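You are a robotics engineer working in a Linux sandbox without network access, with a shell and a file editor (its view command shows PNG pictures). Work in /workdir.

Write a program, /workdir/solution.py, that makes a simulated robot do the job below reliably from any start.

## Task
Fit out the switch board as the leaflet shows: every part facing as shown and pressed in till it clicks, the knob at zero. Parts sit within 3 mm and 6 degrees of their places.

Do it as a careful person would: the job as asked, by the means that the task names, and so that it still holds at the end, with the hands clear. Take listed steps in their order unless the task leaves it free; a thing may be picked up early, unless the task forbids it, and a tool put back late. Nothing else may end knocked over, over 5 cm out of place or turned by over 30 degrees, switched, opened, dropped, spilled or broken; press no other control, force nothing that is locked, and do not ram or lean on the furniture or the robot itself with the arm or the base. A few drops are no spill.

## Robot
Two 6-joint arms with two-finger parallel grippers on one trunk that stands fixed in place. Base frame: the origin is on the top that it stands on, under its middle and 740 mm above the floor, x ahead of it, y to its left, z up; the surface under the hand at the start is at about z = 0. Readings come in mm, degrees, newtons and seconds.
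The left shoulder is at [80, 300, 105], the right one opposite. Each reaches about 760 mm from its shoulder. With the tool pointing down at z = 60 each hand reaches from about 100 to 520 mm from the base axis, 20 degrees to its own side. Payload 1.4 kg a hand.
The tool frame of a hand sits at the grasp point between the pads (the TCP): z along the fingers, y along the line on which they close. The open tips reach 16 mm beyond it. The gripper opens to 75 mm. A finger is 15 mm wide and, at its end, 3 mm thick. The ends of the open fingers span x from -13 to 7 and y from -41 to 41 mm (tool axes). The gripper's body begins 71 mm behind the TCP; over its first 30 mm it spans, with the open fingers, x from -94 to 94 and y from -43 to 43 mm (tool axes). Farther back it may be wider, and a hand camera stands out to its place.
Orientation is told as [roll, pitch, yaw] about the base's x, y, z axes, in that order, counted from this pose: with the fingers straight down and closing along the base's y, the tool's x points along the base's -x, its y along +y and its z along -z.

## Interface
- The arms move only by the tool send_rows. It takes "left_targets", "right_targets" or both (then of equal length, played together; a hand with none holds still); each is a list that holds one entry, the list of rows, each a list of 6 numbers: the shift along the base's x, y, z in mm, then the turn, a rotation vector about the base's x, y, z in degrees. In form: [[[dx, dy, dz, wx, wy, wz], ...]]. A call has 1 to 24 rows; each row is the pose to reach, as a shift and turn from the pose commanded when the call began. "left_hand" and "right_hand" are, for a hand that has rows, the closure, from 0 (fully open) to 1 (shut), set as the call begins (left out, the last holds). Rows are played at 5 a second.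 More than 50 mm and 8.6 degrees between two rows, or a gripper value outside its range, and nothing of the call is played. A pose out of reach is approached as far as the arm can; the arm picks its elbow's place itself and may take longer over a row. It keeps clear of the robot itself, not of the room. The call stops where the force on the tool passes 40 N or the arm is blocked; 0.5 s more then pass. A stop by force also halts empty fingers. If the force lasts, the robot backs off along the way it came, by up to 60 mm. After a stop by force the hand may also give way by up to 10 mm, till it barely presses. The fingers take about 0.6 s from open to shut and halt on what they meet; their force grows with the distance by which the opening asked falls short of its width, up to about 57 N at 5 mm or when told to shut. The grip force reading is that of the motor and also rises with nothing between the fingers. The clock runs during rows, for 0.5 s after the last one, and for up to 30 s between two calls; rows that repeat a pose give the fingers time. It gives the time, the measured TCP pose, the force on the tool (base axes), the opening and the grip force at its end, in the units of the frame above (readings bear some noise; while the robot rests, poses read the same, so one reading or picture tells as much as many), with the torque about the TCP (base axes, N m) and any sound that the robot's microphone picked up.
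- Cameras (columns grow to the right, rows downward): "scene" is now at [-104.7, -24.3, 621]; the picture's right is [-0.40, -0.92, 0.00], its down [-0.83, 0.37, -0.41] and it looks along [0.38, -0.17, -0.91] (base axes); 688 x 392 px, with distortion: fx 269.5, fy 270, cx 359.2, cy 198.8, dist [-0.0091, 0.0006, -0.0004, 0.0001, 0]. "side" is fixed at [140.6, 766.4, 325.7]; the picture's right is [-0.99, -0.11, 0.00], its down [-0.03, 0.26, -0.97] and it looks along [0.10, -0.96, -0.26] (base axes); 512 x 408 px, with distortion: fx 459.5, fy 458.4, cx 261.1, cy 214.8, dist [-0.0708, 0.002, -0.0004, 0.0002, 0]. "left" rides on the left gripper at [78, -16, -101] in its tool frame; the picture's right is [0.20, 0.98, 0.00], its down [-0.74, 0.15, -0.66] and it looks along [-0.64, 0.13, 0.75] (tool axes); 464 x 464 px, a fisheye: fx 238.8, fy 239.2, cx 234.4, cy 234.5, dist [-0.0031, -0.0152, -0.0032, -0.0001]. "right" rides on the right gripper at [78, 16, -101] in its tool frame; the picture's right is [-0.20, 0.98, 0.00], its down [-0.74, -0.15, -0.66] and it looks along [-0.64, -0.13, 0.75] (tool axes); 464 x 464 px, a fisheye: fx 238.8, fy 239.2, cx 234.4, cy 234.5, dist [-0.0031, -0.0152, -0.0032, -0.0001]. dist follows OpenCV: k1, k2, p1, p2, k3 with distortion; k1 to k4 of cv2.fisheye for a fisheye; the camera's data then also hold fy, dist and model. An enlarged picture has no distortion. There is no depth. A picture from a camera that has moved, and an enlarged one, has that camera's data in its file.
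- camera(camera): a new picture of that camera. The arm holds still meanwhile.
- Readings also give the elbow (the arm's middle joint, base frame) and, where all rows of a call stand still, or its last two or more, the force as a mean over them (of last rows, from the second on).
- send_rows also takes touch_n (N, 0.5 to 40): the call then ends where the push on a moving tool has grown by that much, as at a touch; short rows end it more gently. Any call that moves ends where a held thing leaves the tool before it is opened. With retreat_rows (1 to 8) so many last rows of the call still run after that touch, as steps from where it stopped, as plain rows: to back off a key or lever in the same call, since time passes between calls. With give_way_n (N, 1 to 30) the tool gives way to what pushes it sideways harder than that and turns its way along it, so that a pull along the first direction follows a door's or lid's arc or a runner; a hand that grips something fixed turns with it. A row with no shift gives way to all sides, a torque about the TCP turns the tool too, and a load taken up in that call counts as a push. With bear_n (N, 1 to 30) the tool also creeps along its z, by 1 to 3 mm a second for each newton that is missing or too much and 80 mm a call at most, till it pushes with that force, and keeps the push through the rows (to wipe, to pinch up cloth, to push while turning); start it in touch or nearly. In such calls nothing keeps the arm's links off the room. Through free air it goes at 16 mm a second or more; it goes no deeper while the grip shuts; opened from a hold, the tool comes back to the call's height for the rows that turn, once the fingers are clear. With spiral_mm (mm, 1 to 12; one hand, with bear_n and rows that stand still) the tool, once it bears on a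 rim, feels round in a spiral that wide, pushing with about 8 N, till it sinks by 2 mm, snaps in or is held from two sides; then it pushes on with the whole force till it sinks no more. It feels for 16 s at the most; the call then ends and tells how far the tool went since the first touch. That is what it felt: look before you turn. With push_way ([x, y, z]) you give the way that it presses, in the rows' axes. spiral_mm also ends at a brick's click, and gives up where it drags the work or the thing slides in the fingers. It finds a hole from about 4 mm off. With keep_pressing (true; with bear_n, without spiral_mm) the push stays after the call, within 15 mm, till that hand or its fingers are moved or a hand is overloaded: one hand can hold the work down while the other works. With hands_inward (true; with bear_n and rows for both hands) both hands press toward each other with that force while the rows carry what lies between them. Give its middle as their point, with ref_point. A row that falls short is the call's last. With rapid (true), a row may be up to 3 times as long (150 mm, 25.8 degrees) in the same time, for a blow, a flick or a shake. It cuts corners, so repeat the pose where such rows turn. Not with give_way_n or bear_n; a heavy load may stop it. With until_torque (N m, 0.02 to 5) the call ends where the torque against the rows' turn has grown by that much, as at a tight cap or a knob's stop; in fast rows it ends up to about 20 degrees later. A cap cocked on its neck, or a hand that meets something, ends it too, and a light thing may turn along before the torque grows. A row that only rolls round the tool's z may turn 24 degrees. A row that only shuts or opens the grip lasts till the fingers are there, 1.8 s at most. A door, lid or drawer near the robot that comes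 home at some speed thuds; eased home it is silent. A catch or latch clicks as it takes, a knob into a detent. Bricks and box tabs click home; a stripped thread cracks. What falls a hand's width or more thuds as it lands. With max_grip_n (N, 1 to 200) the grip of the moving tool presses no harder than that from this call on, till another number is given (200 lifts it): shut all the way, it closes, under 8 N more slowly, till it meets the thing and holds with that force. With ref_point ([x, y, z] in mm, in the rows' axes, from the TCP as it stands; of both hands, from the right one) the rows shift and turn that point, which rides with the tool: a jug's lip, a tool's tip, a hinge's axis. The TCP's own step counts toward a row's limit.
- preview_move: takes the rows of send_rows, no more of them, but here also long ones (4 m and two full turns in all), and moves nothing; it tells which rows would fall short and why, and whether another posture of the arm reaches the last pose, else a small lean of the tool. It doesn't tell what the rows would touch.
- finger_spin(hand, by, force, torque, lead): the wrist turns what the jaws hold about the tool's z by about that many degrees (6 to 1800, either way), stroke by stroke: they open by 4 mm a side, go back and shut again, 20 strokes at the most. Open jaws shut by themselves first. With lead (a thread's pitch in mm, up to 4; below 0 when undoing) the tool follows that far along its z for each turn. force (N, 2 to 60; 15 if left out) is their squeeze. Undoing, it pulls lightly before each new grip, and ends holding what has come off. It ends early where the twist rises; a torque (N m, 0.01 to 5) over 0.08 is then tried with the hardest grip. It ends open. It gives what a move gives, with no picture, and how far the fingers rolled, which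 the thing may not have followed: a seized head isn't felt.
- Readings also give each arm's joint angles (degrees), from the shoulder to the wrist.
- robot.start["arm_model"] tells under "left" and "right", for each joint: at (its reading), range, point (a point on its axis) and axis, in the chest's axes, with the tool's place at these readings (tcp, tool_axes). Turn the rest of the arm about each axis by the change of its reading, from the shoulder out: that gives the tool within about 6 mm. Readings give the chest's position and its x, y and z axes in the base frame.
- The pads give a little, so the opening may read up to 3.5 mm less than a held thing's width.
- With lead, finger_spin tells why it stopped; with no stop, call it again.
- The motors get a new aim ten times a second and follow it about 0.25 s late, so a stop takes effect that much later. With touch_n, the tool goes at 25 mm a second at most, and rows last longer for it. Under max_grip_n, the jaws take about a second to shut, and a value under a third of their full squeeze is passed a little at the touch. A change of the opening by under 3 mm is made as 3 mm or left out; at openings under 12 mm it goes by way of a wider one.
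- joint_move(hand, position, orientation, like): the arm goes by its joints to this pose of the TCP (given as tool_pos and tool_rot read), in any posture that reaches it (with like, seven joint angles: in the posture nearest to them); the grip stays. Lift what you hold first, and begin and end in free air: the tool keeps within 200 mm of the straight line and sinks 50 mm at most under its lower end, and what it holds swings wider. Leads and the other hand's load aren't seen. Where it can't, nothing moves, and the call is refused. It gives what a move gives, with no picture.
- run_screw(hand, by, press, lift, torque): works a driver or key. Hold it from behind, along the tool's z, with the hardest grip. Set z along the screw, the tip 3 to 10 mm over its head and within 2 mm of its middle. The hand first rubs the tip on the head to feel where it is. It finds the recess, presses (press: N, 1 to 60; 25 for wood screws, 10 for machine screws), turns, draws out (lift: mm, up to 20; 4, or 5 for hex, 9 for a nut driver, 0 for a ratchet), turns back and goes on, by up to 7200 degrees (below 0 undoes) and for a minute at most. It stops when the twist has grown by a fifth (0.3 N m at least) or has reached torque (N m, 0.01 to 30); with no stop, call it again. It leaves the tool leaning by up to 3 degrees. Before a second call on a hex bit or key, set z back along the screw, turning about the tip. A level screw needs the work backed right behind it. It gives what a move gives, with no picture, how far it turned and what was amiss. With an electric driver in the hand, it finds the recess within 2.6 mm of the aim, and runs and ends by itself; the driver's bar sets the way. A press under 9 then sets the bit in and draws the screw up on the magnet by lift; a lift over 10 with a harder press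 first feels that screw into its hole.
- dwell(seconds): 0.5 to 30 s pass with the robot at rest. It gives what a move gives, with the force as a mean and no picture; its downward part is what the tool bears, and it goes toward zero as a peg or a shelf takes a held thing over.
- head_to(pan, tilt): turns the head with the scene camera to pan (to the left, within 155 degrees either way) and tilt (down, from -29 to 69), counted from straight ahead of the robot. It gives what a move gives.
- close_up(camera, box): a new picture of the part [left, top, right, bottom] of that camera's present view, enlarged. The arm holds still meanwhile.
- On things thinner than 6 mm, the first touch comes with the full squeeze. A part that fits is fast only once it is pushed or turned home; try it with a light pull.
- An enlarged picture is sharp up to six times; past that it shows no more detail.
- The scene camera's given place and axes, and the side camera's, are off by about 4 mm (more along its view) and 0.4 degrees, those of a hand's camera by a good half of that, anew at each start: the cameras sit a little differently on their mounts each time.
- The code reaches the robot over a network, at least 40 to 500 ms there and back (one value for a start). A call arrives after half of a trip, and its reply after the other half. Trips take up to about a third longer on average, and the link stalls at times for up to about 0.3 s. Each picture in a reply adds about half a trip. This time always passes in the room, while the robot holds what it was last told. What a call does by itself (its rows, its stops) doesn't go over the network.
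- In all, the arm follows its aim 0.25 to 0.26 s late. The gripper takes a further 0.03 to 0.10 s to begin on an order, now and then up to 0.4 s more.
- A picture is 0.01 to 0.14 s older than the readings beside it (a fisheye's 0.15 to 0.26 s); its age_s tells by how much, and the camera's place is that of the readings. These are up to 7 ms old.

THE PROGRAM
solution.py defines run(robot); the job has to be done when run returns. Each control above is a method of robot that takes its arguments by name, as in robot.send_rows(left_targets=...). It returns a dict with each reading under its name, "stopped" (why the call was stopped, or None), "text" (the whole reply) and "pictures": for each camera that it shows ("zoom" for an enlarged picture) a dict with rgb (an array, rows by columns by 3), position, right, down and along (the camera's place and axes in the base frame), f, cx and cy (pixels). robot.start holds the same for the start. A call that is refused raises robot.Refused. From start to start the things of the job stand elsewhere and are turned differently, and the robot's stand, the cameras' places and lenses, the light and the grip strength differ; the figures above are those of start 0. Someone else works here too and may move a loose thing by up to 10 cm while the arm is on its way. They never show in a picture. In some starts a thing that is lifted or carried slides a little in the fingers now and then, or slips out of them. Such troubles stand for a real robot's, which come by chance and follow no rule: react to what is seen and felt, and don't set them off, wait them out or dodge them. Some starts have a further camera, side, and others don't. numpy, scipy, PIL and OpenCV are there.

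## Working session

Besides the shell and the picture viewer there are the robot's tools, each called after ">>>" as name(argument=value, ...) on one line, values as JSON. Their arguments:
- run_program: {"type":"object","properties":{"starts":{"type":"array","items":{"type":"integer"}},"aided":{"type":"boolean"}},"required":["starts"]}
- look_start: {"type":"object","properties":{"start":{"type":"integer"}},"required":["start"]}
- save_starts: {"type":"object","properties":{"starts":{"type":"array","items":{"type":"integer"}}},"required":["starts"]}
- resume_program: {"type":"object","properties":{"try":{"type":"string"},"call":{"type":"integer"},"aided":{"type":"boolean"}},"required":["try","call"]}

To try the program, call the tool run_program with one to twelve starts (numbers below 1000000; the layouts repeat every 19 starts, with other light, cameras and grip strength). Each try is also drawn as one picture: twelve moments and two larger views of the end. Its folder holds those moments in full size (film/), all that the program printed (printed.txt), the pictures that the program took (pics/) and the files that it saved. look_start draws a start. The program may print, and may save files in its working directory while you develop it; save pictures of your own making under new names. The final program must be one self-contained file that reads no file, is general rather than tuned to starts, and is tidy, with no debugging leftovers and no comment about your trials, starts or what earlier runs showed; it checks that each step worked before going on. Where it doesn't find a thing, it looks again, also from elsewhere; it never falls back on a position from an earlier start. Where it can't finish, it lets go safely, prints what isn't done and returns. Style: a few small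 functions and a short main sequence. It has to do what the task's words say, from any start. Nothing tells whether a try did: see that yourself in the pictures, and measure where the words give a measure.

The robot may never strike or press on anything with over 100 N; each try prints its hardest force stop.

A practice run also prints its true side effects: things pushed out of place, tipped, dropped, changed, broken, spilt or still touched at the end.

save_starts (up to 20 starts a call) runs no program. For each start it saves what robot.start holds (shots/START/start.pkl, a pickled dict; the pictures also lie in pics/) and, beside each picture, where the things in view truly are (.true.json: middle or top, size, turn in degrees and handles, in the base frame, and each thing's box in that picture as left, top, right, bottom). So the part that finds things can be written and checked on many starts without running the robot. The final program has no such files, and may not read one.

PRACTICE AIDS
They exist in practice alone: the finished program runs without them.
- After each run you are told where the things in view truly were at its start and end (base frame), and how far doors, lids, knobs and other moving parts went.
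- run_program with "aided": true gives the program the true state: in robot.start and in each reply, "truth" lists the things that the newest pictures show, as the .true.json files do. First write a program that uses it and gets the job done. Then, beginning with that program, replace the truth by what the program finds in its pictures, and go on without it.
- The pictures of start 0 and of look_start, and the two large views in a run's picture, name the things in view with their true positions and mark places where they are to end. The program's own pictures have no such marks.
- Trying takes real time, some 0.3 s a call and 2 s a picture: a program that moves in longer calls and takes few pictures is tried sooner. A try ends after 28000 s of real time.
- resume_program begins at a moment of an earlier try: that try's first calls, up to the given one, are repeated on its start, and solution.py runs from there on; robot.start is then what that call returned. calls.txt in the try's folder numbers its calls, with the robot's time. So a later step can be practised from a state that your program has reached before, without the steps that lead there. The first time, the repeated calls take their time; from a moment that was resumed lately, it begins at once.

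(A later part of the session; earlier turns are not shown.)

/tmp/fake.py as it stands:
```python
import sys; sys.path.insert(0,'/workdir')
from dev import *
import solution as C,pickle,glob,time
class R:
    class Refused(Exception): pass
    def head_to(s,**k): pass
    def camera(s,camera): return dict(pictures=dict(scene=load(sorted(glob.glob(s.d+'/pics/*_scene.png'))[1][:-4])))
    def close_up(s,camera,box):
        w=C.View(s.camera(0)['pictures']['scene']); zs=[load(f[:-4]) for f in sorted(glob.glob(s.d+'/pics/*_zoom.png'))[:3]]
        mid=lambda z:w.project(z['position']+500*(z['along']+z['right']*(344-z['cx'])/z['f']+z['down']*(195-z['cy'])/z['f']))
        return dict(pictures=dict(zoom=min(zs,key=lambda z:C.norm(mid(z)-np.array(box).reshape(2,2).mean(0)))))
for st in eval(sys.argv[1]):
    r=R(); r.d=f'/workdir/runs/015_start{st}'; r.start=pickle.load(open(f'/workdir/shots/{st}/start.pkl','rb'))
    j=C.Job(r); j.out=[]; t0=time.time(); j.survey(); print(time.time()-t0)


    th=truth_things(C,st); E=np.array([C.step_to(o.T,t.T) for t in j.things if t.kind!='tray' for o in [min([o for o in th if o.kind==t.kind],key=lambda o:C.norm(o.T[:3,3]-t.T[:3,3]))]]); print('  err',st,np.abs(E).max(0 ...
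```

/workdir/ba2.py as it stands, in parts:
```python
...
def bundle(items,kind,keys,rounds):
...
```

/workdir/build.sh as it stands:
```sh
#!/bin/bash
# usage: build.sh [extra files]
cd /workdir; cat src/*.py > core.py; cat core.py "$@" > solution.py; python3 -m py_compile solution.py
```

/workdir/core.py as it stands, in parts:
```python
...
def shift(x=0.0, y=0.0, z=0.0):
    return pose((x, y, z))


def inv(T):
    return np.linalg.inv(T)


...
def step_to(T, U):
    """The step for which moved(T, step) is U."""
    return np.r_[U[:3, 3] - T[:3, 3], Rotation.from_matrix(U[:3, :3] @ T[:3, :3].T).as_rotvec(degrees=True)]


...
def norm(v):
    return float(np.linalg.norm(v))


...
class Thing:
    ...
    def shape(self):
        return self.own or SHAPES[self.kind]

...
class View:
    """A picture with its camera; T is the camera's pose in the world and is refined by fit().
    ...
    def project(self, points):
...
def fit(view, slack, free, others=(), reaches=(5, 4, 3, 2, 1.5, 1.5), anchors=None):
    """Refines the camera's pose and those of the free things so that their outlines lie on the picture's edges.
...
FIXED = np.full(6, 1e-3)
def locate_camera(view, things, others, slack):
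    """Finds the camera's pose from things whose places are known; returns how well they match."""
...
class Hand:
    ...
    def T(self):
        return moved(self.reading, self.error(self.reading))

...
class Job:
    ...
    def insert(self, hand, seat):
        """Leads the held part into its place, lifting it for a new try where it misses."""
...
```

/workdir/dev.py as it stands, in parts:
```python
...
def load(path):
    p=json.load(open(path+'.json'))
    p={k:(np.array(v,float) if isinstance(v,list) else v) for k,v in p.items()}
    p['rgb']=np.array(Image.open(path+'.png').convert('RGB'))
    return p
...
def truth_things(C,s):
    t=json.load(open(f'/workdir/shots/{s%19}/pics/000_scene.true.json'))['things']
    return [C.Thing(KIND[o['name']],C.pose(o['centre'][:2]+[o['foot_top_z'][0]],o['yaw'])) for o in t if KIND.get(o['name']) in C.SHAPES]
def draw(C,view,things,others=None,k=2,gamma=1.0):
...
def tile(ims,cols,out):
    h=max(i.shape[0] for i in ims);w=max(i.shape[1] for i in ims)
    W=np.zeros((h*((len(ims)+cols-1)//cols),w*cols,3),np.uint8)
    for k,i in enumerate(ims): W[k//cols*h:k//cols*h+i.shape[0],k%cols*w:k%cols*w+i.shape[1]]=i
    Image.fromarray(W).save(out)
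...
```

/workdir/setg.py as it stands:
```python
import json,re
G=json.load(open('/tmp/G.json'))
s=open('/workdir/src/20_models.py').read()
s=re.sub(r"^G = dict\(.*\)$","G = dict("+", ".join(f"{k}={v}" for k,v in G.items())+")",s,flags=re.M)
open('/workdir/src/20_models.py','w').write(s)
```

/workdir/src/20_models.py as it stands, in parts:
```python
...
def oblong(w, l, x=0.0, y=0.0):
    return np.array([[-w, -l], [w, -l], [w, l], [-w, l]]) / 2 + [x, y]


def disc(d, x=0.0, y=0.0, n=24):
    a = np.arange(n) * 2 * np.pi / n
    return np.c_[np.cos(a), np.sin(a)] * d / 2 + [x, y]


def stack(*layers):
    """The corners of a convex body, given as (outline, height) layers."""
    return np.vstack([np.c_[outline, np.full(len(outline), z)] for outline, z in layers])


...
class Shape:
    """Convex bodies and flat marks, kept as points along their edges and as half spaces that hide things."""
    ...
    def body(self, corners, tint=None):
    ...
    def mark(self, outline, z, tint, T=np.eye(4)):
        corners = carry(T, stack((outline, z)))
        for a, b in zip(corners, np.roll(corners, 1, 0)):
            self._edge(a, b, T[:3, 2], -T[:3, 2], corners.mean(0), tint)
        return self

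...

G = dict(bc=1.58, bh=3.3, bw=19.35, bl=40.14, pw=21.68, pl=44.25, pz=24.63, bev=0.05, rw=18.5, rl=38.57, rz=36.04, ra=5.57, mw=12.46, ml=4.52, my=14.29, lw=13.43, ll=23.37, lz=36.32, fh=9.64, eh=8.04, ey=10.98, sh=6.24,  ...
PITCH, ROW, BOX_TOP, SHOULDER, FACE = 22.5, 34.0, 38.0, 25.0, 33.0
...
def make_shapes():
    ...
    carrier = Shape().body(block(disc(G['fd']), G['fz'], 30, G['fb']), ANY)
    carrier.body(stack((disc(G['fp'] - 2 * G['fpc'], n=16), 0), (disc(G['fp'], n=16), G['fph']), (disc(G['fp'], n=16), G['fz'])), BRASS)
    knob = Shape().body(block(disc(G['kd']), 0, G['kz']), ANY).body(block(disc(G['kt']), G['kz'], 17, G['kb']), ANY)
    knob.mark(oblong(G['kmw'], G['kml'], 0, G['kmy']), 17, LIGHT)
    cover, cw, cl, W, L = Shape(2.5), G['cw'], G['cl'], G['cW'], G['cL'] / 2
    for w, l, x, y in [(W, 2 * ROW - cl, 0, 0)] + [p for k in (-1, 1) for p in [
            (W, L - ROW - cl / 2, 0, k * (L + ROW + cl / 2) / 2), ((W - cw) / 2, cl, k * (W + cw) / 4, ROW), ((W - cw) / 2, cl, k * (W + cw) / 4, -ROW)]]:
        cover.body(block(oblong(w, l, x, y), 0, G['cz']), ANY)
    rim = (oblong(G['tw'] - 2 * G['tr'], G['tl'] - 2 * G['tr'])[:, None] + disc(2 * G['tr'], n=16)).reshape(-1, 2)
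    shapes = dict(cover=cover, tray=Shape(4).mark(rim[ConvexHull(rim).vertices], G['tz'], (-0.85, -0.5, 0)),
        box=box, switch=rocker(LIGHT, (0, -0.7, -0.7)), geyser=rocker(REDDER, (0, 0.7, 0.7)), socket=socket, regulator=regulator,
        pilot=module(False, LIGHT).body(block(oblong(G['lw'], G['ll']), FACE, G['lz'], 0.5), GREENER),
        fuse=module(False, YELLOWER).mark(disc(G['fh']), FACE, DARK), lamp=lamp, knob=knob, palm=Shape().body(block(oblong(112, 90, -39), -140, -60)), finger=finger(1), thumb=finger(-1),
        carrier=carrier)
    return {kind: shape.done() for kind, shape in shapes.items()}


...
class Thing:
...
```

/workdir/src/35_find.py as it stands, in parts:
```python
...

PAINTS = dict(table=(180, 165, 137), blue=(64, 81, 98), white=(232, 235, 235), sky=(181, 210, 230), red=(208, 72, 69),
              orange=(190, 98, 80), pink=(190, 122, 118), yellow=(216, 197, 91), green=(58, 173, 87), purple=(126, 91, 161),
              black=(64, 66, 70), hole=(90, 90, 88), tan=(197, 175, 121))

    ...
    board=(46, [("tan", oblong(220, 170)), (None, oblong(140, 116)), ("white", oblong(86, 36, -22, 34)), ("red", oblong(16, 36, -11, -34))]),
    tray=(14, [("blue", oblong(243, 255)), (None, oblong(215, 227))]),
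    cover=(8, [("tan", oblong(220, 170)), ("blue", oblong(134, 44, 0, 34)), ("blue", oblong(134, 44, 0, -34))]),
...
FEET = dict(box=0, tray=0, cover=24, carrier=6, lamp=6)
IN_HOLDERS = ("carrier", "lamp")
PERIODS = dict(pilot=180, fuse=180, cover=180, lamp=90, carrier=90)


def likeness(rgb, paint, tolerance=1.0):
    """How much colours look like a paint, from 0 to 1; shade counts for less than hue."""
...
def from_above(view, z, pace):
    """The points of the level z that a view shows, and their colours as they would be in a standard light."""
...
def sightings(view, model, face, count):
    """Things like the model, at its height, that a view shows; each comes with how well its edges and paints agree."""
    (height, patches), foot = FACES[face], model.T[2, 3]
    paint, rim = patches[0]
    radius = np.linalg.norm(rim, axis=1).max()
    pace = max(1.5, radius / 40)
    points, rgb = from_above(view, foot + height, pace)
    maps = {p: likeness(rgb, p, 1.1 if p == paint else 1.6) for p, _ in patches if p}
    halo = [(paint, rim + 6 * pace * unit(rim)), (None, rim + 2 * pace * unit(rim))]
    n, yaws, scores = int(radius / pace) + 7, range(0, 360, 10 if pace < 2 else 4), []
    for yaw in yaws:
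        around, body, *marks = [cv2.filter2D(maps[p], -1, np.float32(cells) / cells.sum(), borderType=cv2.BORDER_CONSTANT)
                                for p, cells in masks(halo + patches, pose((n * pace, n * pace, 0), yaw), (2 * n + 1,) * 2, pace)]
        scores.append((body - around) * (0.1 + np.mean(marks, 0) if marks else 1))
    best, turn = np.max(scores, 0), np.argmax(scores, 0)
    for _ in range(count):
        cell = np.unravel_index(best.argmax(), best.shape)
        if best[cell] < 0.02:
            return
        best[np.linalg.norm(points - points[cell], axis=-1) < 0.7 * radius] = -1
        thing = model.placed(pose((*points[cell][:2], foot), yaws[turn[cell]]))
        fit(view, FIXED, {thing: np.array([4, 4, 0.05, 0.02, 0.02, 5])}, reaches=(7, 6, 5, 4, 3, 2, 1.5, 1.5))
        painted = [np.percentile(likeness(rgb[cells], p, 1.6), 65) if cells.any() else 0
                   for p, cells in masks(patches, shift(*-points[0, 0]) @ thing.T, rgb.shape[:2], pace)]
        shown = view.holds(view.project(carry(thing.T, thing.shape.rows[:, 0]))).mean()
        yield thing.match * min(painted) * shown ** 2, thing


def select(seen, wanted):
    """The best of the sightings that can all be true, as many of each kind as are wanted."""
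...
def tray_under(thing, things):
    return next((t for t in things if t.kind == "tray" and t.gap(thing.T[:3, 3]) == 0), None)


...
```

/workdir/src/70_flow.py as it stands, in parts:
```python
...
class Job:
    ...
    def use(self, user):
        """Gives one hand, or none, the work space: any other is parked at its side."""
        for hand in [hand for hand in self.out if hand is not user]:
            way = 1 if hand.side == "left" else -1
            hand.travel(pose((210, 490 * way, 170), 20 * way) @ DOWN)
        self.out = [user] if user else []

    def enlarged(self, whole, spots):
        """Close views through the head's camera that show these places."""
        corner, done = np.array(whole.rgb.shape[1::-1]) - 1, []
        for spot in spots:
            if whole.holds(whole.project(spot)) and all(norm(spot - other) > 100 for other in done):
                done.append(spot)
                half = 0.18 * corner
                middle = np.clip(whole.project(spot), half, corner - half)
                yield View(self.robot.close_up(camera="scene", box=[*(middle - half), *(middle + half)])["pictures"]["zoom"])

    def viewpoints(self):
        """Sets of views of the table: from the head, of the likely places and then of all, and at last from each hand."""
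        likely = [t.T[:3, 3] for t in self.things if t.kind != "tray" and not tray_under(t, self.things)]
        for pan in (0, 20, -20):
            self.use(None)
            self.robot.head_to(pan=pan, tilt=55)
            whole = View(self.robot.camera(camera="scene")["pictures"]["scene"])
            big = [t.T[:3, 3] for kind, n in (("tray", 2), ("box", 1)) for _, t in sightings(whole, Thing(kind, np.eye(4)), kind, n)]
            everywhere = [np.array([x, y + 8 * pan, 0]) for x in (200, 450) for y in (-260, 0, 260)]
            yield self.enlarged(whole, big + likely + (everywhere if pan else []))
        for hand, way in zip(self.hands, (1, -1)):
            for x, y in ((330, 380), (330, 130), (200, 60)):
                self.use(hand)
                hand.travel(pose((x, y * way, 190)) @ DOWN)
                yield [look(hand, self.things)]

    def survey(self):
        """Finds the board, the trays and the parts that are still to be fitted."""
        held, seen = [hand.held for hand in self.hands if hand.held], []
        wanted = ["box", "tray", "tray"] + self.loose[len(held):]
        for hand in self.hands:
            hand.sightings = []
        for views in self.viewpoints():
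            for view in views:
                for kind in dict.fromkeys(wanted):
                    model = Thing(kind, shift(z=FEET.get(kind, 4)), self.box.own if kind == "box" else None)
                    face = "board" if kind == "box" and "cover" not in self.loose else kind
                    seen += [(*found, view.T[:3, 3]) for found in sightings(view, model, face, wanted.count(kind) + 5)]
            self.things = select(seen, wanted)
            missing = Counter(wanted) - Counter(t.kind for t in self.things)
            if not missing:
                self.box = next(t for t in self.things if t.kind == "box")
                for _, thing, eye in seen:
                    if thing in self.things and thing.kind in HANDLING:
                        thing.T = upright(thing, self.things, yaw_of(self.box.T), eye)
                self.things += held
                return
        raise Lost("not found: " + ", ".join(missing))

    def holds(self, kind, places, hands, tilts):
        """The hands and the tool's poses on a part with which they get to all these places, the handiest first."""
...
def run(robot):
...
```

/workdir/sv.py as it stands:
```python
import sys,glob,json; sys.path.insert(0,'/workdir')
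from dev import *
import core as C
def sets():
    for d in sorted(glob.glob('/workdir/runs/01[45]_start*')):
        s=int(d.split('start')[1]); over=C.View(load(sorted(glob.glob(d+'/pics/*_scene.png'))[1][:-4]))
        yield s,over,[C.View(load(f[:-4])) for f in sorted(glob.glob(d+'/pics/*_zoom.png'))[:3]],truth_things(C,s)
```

```bash
cd /workdir; python3 - <<'E'
import re
p='src/20_models.py'; s=open(p).read()
s=s.replace('''    rim = (oblong(G['tw'] - 2 * G['tr'], G['tl'] - 2 * G['tr'])[:, None] + disc(2 * G['tr'], n=16)).reshape(-1, 2)
    shapes = dict(cover=cover, tray=Shape(4).mark(rim[ConvexHull(rim).vertices], G['tz'], (-0.85, -0.5, 0)),
''','''    rims = [((oblong(G['tw'] - 2 * G['tr'], G['tl'] - 2 * G['tr'])[:, None] + disc(2 * r, n=16)).reshape(-1, 2), z) for r, z in ((G['tr'] - G['tb'], 0), (G['tr'], G['tz']))]
    tray = Shape(4).body(stack(*rims), (-0.85, -0.5, 0))
    tray.bodies = []
    shapes = dict(cover=cover, tray=tray,
''')
s=s.replace("tw=242.57, tl=255.18, tr=10.7, tz=14.39","tw=248, tl=258, tr=18, tz=14, tb=2.5")
open(p,'w').write(s)
E
./build.sh exp/trace.py
cat > /tmp/t5.py <<'E'
import sys; sys.path.insert(0,'/workdir')
from sv import *
import ba2
np.set_printoptions(precision=2,suppress=True,linewidth=200)
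items=[]
for s,over,zs,th in sets():
    # calibrate on box + cover by truth
    box=[t for t in th if t.kind in('box','cover')]
    T0=over.T.copy()
    m=C.locate_camera(over,box,box,np.array([6,6,8,.4,.4,.4])); C.fit(over,np.array([6,6,8,.4,.4,.4]),{t:C.FIXED for t in box},anchors={over:T0})
    corr=over.T@C.inv(T0); print(s,round(m,2),C.step_to(T0,over.T), 'along',(over.T[:3,3]-T0[:3,3])@T0[:3,2])
    for v in zs: v.T=corr@v.T
    for v in zs:
        r=sorted(C.sightings(v,C.Thing('tray',C.shift()),'tray',2),key=lambda a:-a[0])
        if r and r[0][0]>0.2:
            t=r[0][1]; items.append((v,t,[o for o in th if o.kind=='cover'],np.array([5,5,1.5,.2,.2,3]),t.T.copy())); print('   ',round(r[0][0],2),round(t.match,2))
ba2.bundle(items,'tray',['tw','tl','tr','tz','tb'],[5,4,3,3,2,2,2])
json.dump(C.G,open('/tmp/G.json','w'))
E
time python3 /tmp/t5.py
```

```text
0 0.71 [-5.64 -3.58  7.76  0.31 -0.29  0.06] along -9.596673467909765
    0.27 0.69
    0.49 0.56
    0.27 0.33
26 0.79 [-3.63  7.85  5.67 -0.44 -0.15  0.15] along -6.730295222881489
    0.21 0.69
    0.43 0.51
    0.37 0.42
7 0.74 [ 1.18  5.86  2.39 -0.08 -0.07 -0.32] along -1.2750055689074737
    0.31 0.39
    0.43 0.53
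1 0.73 [ 3.87  3.63  2.77  0.14  0.44 -0.46] along -0.0510704900141687
    0.35 0.7
    0.45 0.53
    0.58 0.67
10 0.74 [ 0.08 -1.99  1.82  0.2  -0.22 -0.52] along -1.4466364549304522
    0.39 0.48
    0.25 0.38
12 0.78 [-4.58  1.98  0.37  0.07  0.   -0.39] along -2.937020635866231
    0.43 0.51
    0.38 0.42
13 0.76 [ 0.32 -4.1   1.44  0.22 -0.31 -0.78] along -1.0005677236227721
    0.3 0.67
    0.51 0.57
    0.45 0.53
15 0.81 [-0.03  1.41  2.39  0.14 -0.1  -0.08] along -1.9747418213023844
    0.28 0.61
    0.34 0.43
    0.53 0.62
2 0.83 [ 2.3  -3.95  1.61  0.01  0.29  0.13] along -0.006949679864891404
    0.26 0.62
    0.46 0.6
    0.37 0.49
3 0.81 [  1.22   4.36 -12.33   0.19   0.14  -0.37] along 10.813248491214235
    0.22 0.69
    0.4 0.49
    0.47 0.53
4 0.79 [ 1.66 -1.96  4.77  0.42  0.17  0.3 ] along -2.954883401956942
    0.2 0.76
    0.38 0.51
    0.41 0.51
5 0.73 [-2.2  -3.03 -4.17  0.36 -0.55  0.18] along 2.1629496329075657
    0.41 0.49
    0.44 0.6
6 0.76 [-1.87  2.78 -0.13 -0.09 -0.06 -0.33] along -0.9693464517815941
    0.32 0.75
    0.55 0.61
    0.34 0.4
8 0.78 [-8.79  3.46  0.41 -0.11 -0.06 -0.03] along -5.365364835878792
    0.24 0.63
    0.35 0.42
    0.61 0.67
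9 0.79 [ 0.09 -0.5   1.59  0.06  0.47 -0.15] along -1.2506480840079695
    0.44 0.52
    0.42 0.45
5 0.669 2.64 | 4 0.713 2.15 | 3 0.739 1.51 | 3 0.747 1.3 | 2 0.755 0.73 | 2 0.76 0.49 | 2 0.759 0.35 | 
 [0.82 0.8  0.64 0.82 0.77 0.75 0.67 0.56 0.74 0.74 0.73 0.75 0.47 0.72 0.75 0.83 0.84 0.77 0.83 0.81 0.91 0.67 0.77 0.83 0.88 0.88 0.62 0.82 0.67 0.63 0.78 0.69 0.93 0.82 0.79 0.81 0.84 0.84 0.61
 0.79]
tw=244.21(0.20) tl=254.59(0.26) tr=12.43(0.24) tz=18.6(0.33) tb=1.48(0.17)
real	0m32.928s
user	0m38.209s
sys	0m0.670s
```

```bash
cd /workdir; cat >> /tmp/t5.py <<'E'
ba2.bundle(items,'tray',['tw','tl','tr','tz','tb'],[3,3,2,2,2,2,2,2])
json.dump(C.G,open('/tmp/G.json','w'))
tile([draw(C,v,[t],o+[t],k=1) for v,t,o,_,_ in items[1:7]],2,'pics/m1.png')
E
python3 /tmp/t5.py | tail -4; python3 setg.py; ./build.sh exp/trace.py
```

```text
3 0.757 0.38 | 3 0.759 0.21 | 2 0.761 0.06 | 2 0.761 0.03 | 2 0.761 0.03 | 2 0.761 0.01 | 2 0.761 0.01 | 2 0.761 0.01 | 
 [0.81 0.8  0.65 0.81 0.77 0.74 0.67 0.56 0.74 0.73 0.73 0.76 0.51 0.72 0.75 0.82 0.84 0.77 0.84 0.81 0.9  0.66 0.77 0.83 0.88 0.88 0.62 0.82 0.66 0.63 0.79 0.68 0.93 0.83 0.79 0.81 0.84 0.83 0.65
 0.79]
tw=243.99(0.20) tl=254.27(0.26) tr=11.77(0.23) tz=18.79(0.33) tb=1.28(0.17)
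```

View /workdir/pics/m1.png

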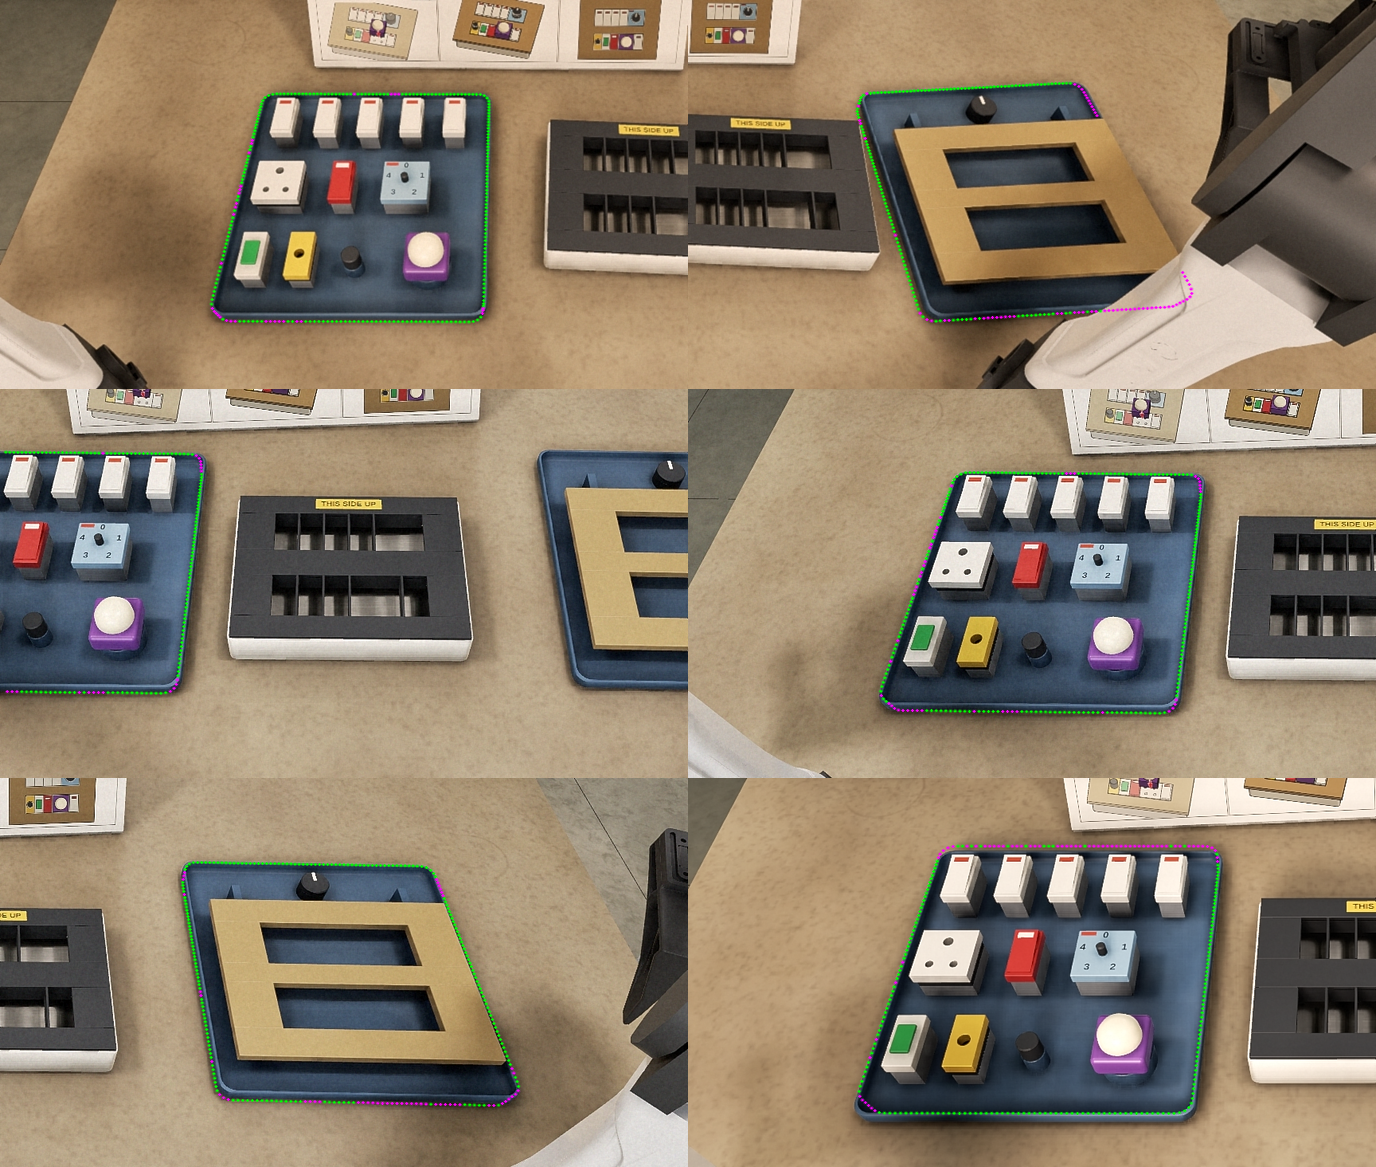

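```bash
cd /workdir; python3 - <<'E'
p='src/70_flow.py'; s=open(p).read()
old=s[s.index("    def enlarged(self, whole, spots):"):s.index("        for hand, way in zip(self.hands, (1, -1)):\n            for x, y in")]
new='''    def enlarged(self, whole, spots):
        """Close views through the head's camera that show these places."""
        corner, done = np.array(whole.rgb.shape[1::-1]) - 1, []
        for spot in spots:
            if whole.holds(whole.project(spot)) and all(norm(spot - other) > 100 for other in done):
                done.append(spot)
                half = 0.18 * corner
                middle = np.clip(whole.project(spot), half, corner - half)
                view = View(self.robot.close_up(camera="scene", box=[*(middle - half), *(middle + half)])["pictures"]["zoom"])
                view.T = whole.T @ inv(View(whole.data).T) @ view.T
                yield view

    def sightings(self, view, kind, count):
        model = Thing(kind, shift(z=FEET.get(kind, 4)), self.box.own if kind == "box" else None)
        face = "board" if kind == "box" and "cover" not in self.loose else kind
        return [(*found, view.T[:3, 3]) for found in sightings(view, model, face, count)]

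    def viewpoints(self):
        """Sets of views of the table: from the head, of the likely places and then of all, and at last from each hand."""
        likely = [t.T[:3, 3] for t in self.things if t.kind != "tray" and not tray_under(t, self.things)]
        for pan in (0, 20, -20):
            self.use(None)
            self.robot.head_to(pan=pan, tilt=55)
            whole = View(self.robot.camera(camera="scene")["pictures"]["scene"])
            big = [t for kind, n in (("tray", 2), ("box", 1)) for _, t, _ in self.sightings(whole, kind, n)]
            fit(whole, np.array([2, 2, 10, 0.3, 0.3, 0.1]), {t: LEVEL for t in big}, reaches=(4, 4, 3, 3, 2, 2, 1.5, 1.5))
            everywhere = [np.array([x, y + 8 * pan, 0]) for x in (200, 450) for y in (-260, 0, 260)]
            yield [whole, *self.enlarged(whole, [t.T[:3, 3] for t in big] + likely + (everywhere if pan else []))]
'''
s=s.replace(old,new)
old=s[s.index("                for kind in dict.fromkeys(wanted):"):s.index("            self.things = select(seen, wanted)")]
s=s.replace(old,'''                for kind in dict.fromkeys(wanted):
                    seen += self.sightings(view, kind, wanted.count(kind) + 5)
''')
open(p,'w').write(s)
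p='src/35_find.py'; s=open(p).read()
s=s.replace('''fit(view, FIXED, {thing: np.array([4, 4, 0.05, 0.02, 0.02, 5])}, reaches''','''fit(view, FIXED, {thing: LEVEL}, reaches''')
s=s.replace('''PERIODS = dict(pilot=180, fuse=180, cover=180, lamp=90, carrier=90)
''','''PERIODS = dict(pilot=180, fuse=180, cover=180, lamp=90, carrier=90)
LEVEL = np.array([6, 6, 0.05, 0.02, 0.02, 5])
''')
s=s.replace('tray=(14, [("blue", oblong(243, 255)), (None, oblong(215, 227))])','tray=(12, [("blue", oblong(246, 256)), (None, oblong(218, 228))])')
open(p,'w').write(s)
E
./build.sh exp/trace.py; time python3 /tmp/fake.py "(1,2,3,4,5,6,8,9,10,12,13,15)" 2>&1 | grep -v SURVEY | cut -c1-330
```

```text
  SELECT tra:0.70 cov:0.68 kno:0.74 tra:0.59 swi:0.73 swi:0.74 swi:0.80 swi:0.81 soc:0.76 reg:0.64 gey:0.61 pil:0.71 fus:0.83 box:0.62 swi:0.72 car:0.67 lam:0.64 | missing [] | rest [(0.58, 'carrier'), (0.54, 'carrier'), (0.49, 'carrier')]
79.818523645401
  err 1 [3.28 6.7  0.02 0.   0.01 6.14] [array([ 381., -257.]), array([356., 240.])]
  SELECT tra:0.75 tra:0.65 fus:0.86 swi:0.68 swi:0.63 swi:0.70 swi:0.73 soc:0.79 gey:0.57 pil:0.83 car:0.82 lam:0.64 cov:0.72 kno:0.84 box:0.85 swi:0.74 reg:0.58 | missing [] | rest [(0.56, 'carrier'), (0.51, 'carrier'), (0.49, 'carrier')]
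71.13132333755493
  err 2 [1.66 3.65 0.03 0.01 0.01 6.03] [array([188., 114.]), array([ 578., -283.])]
  SELECT tra:0.81 tra:0.69 cov:0.79 kno:0.77 swi:0.87 swi:0.87 soc:0.75 gey:0.84 pil:0.75 fus:0.73 box:0.70 swi:0.87 swi:0.88 swi:0.87 reg:0.78 lam:0.58 | missing ['carrier'] | rest [(0.65, 'carrier'), (0.59, 'carrier'), (0.58, 'carrier')]
  SELECT tra:0.81 tra:0.69 cov:0.79 kno:0.77 swi:0.87 swi:0.87 soc:0.75 gey:0.84 pil:0.75 fus:0.73 box:0.70 swi:0.87 swi:0.88 swi:0.87 reg:0.78 lam:0.58 | missing ['carrier'] | rest [(0.65, 'carrier'), (0.65, 'carrier'), (0.59, 'carrier')]
  SELECT tra:0.81 tra:0.69 cov:0.79 kno:0.77 swi:0.87 swi:0.87 soc:0.75 gey:0.84 pil:0.75 fus:0.73 box:0.70 swi:0.87 swi:0.88 swi:0.87 reg:0.78 lam:0.58 | missing ['carrier'] | rest [(0.65, 'carrier'), (0.65, 'carrier'), (0.65, 'carrier')]
Traceback (most recent call last):
  File "/tmp/fake.py", line 14, in <module>
    j=C.Job(r); j.out=[]; t0=time.time(); j.survey(); print(time.time()-t0)
                                          ~~~~~~~~^^
  File "/workdir/solution.py", line 1198, in g
    r=f(self,*a,**k)
  File "/workdir/solution.py", line 914, in survey
    for views in self.viewpoints():
                 ~~~~~~~~~~~~~~~^^
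  File "/workdir/solution.py", line 905, in viewpoints
    hand.travel(pose((x, y * way, 190)) @ DOWN)
    ~~~~~~~~~~~^^^^^^^^^^^^^^^^^^^^^^^^^^^^^^^^
  File "/workdir/solution.py", line 719, in travel
    self.rise()
    ~~~~~~~~~^^
  File "/workdir/solution.py", line 715, in rise
    self.move(at_height(self.T, CRUISE), pace=15)
    ~~~~~~~~~^^^^^^^^^^^^^^^^^^^^^^^^^^^^^^^^^^^^
  File "/workdir/solution.py", line 711, in move
    self.follow(joints[1:], width)
    ~~~~~~~~~~~^^^^^^^^^^^^^^^^^^^
  File "/workdir/solution.py", line 699, in follow
    if not self.send([*aims, aims[-1]], width):
           ~~~~~~~~~^^^^^^^^^^^^^^^^^^^^^^^^^^
  File "/workdir/solution.py", line 673, in send
    reply = self.robot.send_rows(**options)
            ^^^^^^^^^^^^^^^^^^^^
AttributeError: 'R' object has no attribute 'send_rows'
real	9m8.074s
user	8m43.304s
sys	0m10.319s
```

```bash
cd /workdir; python3 - <<'E'
p='src/70_flow.py'; s=open(p).read()
s=s.replace("yield [whole, *self.enlarged(whole, [t.T[:3, 3] for t in big] + likely + (everywhere if pan else []))]","yield self.enlarged(whole, [t.T[:3, 3] for t in big] + likely + (everywhere if pan else []))")
open(p,'w').write(s)
E
./build.sh exp/trace.py; cat > /tmp/fake2.py <<'E'
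exec(open('/tmp/fake.py').read().split('for st in')[0])
import cProfile,pstats
st=3
r=R(); r.d=f'/workdir/runs/015_start{st}'; r.start=pickle.load(open(f'/workdir/shots/{st}/start.pkl','rb'))
j=C.Job(r); j.out=[]
views=list(next(j.viewpoints())); print(len(views))
th=truth_things(C,st); print([t.T[:3,3] for t in th if t.kind=='carrier'])
for v in views:
    print(v.T[:3,3],[(round(s,2),round(t.match,2),t.T[:2,3].round()) for s,t,_ in j.sightings(v,'carrier',6)])
cProfile.run("for k in C.FACES: k!='board' and j.sightings(views[0],k,6)",'/tmp/prof')
pstats.Stats('/tmp/prof').sort_stats('cumtime').print_stats(18)
E
python3 /tmp/fake2.py 2>&1 | cut -c1-400; nproc; uptime
```

```text
3
[array([280., 295.,   6.])]
[-84.44   0.41 609.14] [(np.float64(0.29), 0.29, array([423.,  61.])), (np.float64(0.34), 0.34, array([ 443., -259.])), (np.float64(0.37), 0.37, array([423., -34.])), (np.float64(0.39), 0.39, array([423.,  44.])), (np.float64(0.44), 0.45, array([ 443., -267.])), (np.float64(0.17), 0.24, array([294.,  57.]))]
[-84.44   0.41 609.14] [(np.float64(0.41), 0.41, array([422.,  44.])), (np.float64(0.19), 0.2, array([296., -18.])), (np.float64(0.27), 0.31, array([403., 198.])), (np.float64(0.26), 0.27, array([423.,  54.])), (np.float64(0.26), 0.26, array([422.,  96.])), (np.float64(0.37), 0.38, array([282.,  96.]))]
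[-84.44   0.41 609.14] [(np.float64(0.46), 0.46, array([ 443., -257.])), (np.float64(0.31), 0.31, array([422., -34.])), (np.float64(0.38), 0.38, array([423.,  44.])), (np.float64(0.24), 0.28, array([403., 198.])), (np.float64(0.43), 0.43, array([ 443., -267.])), (np.float64(0.43), 0.43, array([ 443., -257.]))]
Thu Dec 31 02:01:55 2026    /tmp/prof

         908619 function calls in 12.757 seconds

   Ordered by: cumulative time
   List reduced from 199 to 18 due to restriction <18>

   ncalls  tottime  percall  cumtime  percall filename:lineno(function)
        1    0.000    0.000   12.757   12.757 {built-in method builtins.exec}
        1    0.000    0.000   12.757   12.757 <string>:1(<module>)
       12    0.011    0.001   12.757    1.063 /workdir/solution.py:886(sightings)
       84    0.216    0.003   12.745    0.152 /workdir/solution.py:477(sightings)
     1782    9.591    0.005    9.591    0.005 {filter2D}
       72    0.095    0.001    1.420    0.020 /workdir/solution.py:335(fit)
    18102    0.567    0.000    0.567    0.000 {method 'reduce' of 'numpy.ufunc' objects}
      576    0.115    0.000    0.495    0.001 /workdir/solution.py:320(find_edges)
       12    0.085    0.007    0.442    0.037 /workdir/solution.py:456(from_above)
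     2676    0.238    0.000    0.417    0.000 /workdir/solution.py:251(project)
      288    0.028    0.000    0.258    0.001 /workdir/solution.py:293(outline)
      576    0.034    0.000    0.249    0.000 /workdir/solution.py:303(trace)
      204    0.081    0.000    0.224    0.001 /workdir/solution.py:447(likeness)


2
 02:01:55 up  5:53,  0 users,  load average: 0.80, 0.91, 0.82
```

```bash
cd /workdir; cat > /tmp/t6.py <<'E'
import sys; sys.path.insert(0,'/workdir')
from sv import *
ims=[]
for s,over,zs,th in sets():
    c=[t for t in th if t.kind=='carrier'][0]
    v=max(zs,key=lambda v:-C.norm(v.project(c.T[:3,3])-[344,195]))
    P,rgb=C.from_above(v,35,1.5); i,j=np.unravel_index(np.linalg.norm(P-c.T[:3,3],axis=-1).argmin(),P.shape[:2])
    crop=np.pad(rgb,((30,30),(30,30),(0,0)))[i:i+60,j:j+60]
    L=C.likeness(crop,'black',1.1)
    im=np.vstack([(crop*2).clip(0,255),np.repeat(L[...,None],3,2)*255]).astype(np.uint8); im=cv2.resize(im,None,fx=3,fy=3,interpolation=0); cv2.putText(im,str(s),(3,14),0,.5,(255,255,0)); ims.append(im)
    k=np.unravel_index(cv2.blur(L,(7,7))[20:40,20:40].argmax(),(20,20)); print(s,crop[18+k[0]:23+k[0],18+k[1]:23+k[1]].mean((0,1)).round(), np.median(crop.reshape(-1,3),0).round())
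tile(ims,8,'pics/m1.png')
E
python3 /tmp/t6.py
```

```text
0 [76. 79. 84.] [ 75.  99. 123.]
26 [56. 59. 63.] [59. 78. 91.]
7 [52. 55. 59.] [54. 73. 90.]
1 [61. 62. 66.] [ 66.  84. 101.]
10 [73. 78. 83.] [ 74.  99. 124.]
12 [68. 70. 74.] [ 70.  91. 109.]
13 [78. 80. 83.] [ 74.  89. 112.]
15 [40. 43. 45.] [45. 61. 73.]
2 [70. 74. 79.] [ 70.  90. 111.]
3 [39. 40. 41.] [42. 58. 74.]
4 [38. 40. 41.] [40. 55. 69.]
5 [76. 81. 87.] [ 75. 100. 122.]
6 [74. 75. 79.] [ 75.  96. 118.]
8 [53. 55. 57.] [54. 70. 86.]
9 [47. 48. 50.] [51. 66. 82.]
```

View /workdir/pics/m1.png

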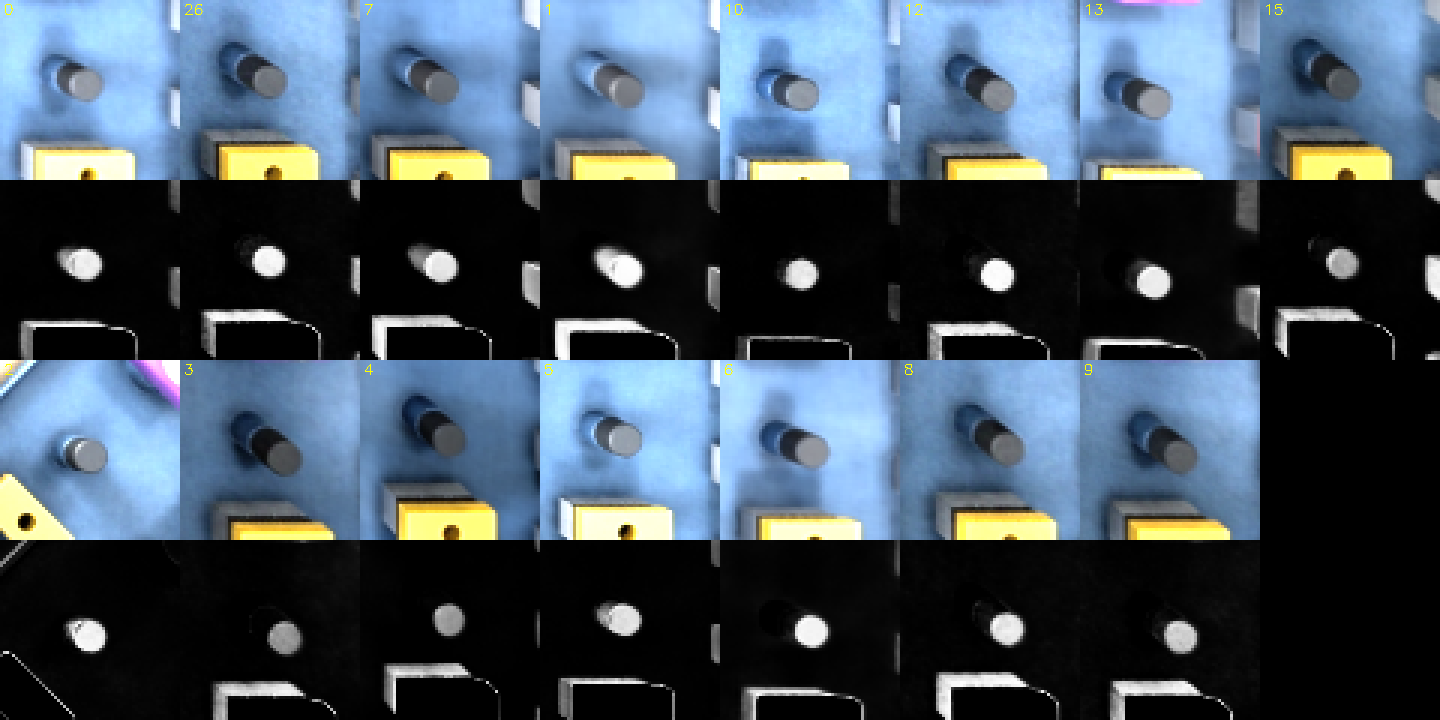

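```bash
cd /workdir; python3 - <<'E'
p='src/35_find.py'; s=open(p).read()
s=s.replace("blue=(64, 81, 98)","blue=(57, 76, 93)").replace("black=(64, 66, 70)","black=(56, 58, 61)")
s=s.replace("range(0, 360, 10 if pace < 2 else 4)","range(0, PERIODS.get(face, 360), 10 if pace < 2 else 4)")
s=s.replace("PERIODS = dict(pilot=180, fuse=180, cover=180, lamp=90, carrier=90)","PERIODS = dict(tray=180, pilot=180, fuse=180, cover=180, lamp=90, carrier=90)")
open(p,'w').write(s)
p='src/70_flow.py'; s=open(p).read()
s=s.replace("wanted.count(kind) + 5)","wanted.count(kind) + 10)")
open(p,'w').write(s)
E
./build.sh exp/trace.py; (python3 /tmp/fake.py "(1,2,3,4,5,6)" > /tmp/o1 2>&1 &  python3 /tmp/fake.py "(8,9,10,12,13,15)" > /tmp/o2 2>&1; wait); cat /tmp/o1 /tmp/o2 | grep -v SURVEY | cut -c1-330
```

```text
  SELECT tra:0.56 cov:0.71 kno:0.72 tra:0.59 swi:0.77 swi:0.83 swi:0.77 soc:0.76 reg:0.64 gey:0.63 pil:0.71 fus:0.84 box:0.61 swi:0.76 swi:0.82 car:0.67 lam:0.64 | missing [] | rest [(0.46, 'carrier'), (0.42, 'carrier'), (0.4, 'carrier')]
36.96243906021118
  err 1 [3.99 5.67 0.02 0.   0.01 5.98] [array([355., 240.]), array([ 378., -258.])]
  SELECT tra:0.45 swi:0.68 swi:0.63 swi:0.70 swi:0.73 soc:0.79 gey:0.57 pil:0.83 fus:0.77 car:0.78 lam:0.57 cov:0.78 kno:0.84 box:0.84 swi:0.74 reg:0.58 | missing ['tray'] | rest [(0.44, 'carrier'), (0.4, 'carrier'), (0.4, 'carrier')]
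  SELECT tra:0.45 swi:0.68 swi:0.63 swi:0.70 swi:0.73 soc:0.79 gey:0.57 pil:0.83 fus:0.77 car:0.78 lam:0.57 cov:0.78 kno:0.84 box:0.84 swi:0.74 reg:0.58 | missing ['tray'] | rest [(0.44, 'carrier'), (0.44, 'carrier'), (0.44, 'carrier')]
  SELECT tra:0.45 swi:0.68 swi:0.63 swi:0.70 swi:0.73 soc:0.79 gey:0.57 pil:0.83 fus:0.77 car:0.78 lam:0.57 cov:0.78 kno:0.84 box:0.84 swi:0.74 reg:0.58 | missing ['tray'] | rest [(0.44, 'carrier'), (0.44, 'carrier'), (0.44, 'carrier')]
Traceback (most recent call last):
  File "/tmp/fake.py", line 14, in <module>
    j=C.Job(r); j.out=[]; t0=time.time(); j.survey(); print(time.time()-t0)
                                          ~~~~~~~~^^
  File "/workdir/solution.py", line 1198, in g
    r=f(self,*a,**k)
  File "/workdir/solution.py", line 914, in survey
    for views in self.viewpoints():
                 ~~~~~~~~~~~~~~~^^
  File "/workdir/solution.py", line 905, in viewpoints
    hand.travel(pose((x, y * way, 190)) @ DOWN)
    ~~~~~~~~~~~^^^^^^^^^^^^^^^^^^^^^^^^^^^^^^^^
  File "/workdir/solution.py", line 723, in travel
    self.follow([self.chain.inverse(at_height(U, max(floor, U[2, 3])), q)[0] for q in joints for U in [self.chain.forward(q)]], width)
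    ~~~~~~~~~~~^^^^^^^^^^^^^^^^^^^^^^^^^^^^^^^^^^^^^^^^^^^^^^^^^^^^^^^^^^^^^^^^^^^^^^^^^^^^^^^^^^^^^^^^^^^^^^^^^^^^^^^^^^^^^^^^^^^^^^^
  File "/workdir/solution.py", line 699, in follow
    if not self.send([*aims, aims[-1]], width):
           ~~~~~~~~~^^^^^^^^^^^^^^^^^^^^^^^^^^
  File "/workdir/solution.py", line 673, in send
    reply = self.robot.send_rows(**options)
            ^^^^^^^^^^^^^^^^^^^^
AttributeError: 'R' object has no attribute 'send_rows'
  SELECT tra:0.63 cov:0.78 kno:0.74 tra:0.65 swi:0.85 swi:0.84 swi:0.83 soc:0.77 gey:0.76 pil:0.80 fus:0.84 lam:0.62 box:0.75 swi:0.83 swi:0.84 reg:0.81 car:0.72 | missing [] | rest [(0.46, 'carrier'), (0.45, 'carrier'), (0.44, 'carrier')]
37.00653266906738
  err 8 [7.37 9.06 0.01 0.   0.01 4.93] [array([363., 285.]), array([ 356., -256.])]
  SELECT tra:0.58 cov:0.80 kno:0.72 tra:0.49 swi:0.78 swi:0.83 soc:0.81 reg:0.73 gey:0.74 pil:0.78 fus:0.80 car:0.62 lam:0.62 box:0.66 swi:0.74 swi:0.78 swi:0.70 | missing [] | rest [(0.4, 'carrier'), (0.39, 'carrier'), (0.39, 'carrier')]
27.556833267211914
  err 9 [3.89 5.32 0.01 0.   0.   5.12] [array([ 357., -253.]), array([359., 290.])]
  SELECT tra:0.47 swi:0.74 swi:0.69 swi:0.78 soc:0.62 reg:0.74 gey:0.67 pil:0.76 fus:0.66 car:0.80 cov:0.56 box:0.82 swi:0.82 swi:0.71 kno:0.82 lam:0.58 | missing ['tray'] | rest [(0.47, 'carrier'), (0.47, 'carrier'), (0.46, 'carrier')]
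  SELECT tra:0.47 swi:0.74 swi:0.69 swi:0.78 soc:0.62 reg:0.74 gey:0.67 pil:0.76 fus:0.66 car:0.80 cov:0.56 box:0.82 swi:0.82 swi:0.71 kno:0.82 lam:0.58 | missing ['tray'] | rest [(0.47, 'carrier'), (0.47, 'carrier'), (0.47, 'carrier')]
  SELECT tra:0.47 swi:0.74 swi:0.69 swi:0.78 soc:0.62 reg:0.74 gey:0.67 pil:0.76 fus:0.66 car:0.80 cov:0.56 box:0.82 swi:0.82 swi:0.71 kno:0.82 lam:0.58 | missing ['tray'] | rest [(0.47, 'carrier'), (0.47, 'carrier'), (0.47, 'carrier')]
Traceback (most recent call last):
  File "/tmp/fake.py", line 14, in <module>
    j=C.Job(r); j.out=[]; t0=time.time(); j.survey(); print(time.time()-t0)
                                          ~~~~~~~~^^
  File "/workdir/solution.py", line 1198, in g
    r=f(self,*a,**k)
  File "/workdir/solution.py", line 914, in survey
    for views in self.viewpoints():
                 ~~~~~~~~~~~~~~~^^
  File "/workdir/solution.py", line 905, in viewpoints
    hand.travel(pose((x, y * way, 190)) @ DOWN)
    ~~~~~~~~~~~^^^^^^^^^^^^^^^^^^^^^^^^^^^^^^^^
  File "/workdir/solution.py", line 723, in travel
    self.follow([self.chain.inverse(at_height(U, max(floor, U[2, 3])), q)[0] for q in joints for U in [self.chain.forward(q)]], width)
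    ~~~~~~~~~~~^^^^^^^^^^^^^^^^^^^^^^^^^^^^^^^^^^^^^^^^^^^^^^^^^^^^^^^^^^^^^^^^^^^^^^^^^^^^^^^^^^^^^^^^^^^^^^^^^^^^^^^^^^^^^^^^^^^^^^^
  File "/workdir/solution.py", line 699, in follow
    if not self.send([*aims, aims[-1]], width):
           ~~~~~~~~~^^^^^^^^^^^^^^^^^^^^^^^^^^
  File "/workdir/solution.py", line 673, in send
    reply = self.robot.send_rows(**options)
            ^^^^^^^^^^^^^^^^^^^^
AttributeError: 'R' object has no attribute 'send_rows'
```

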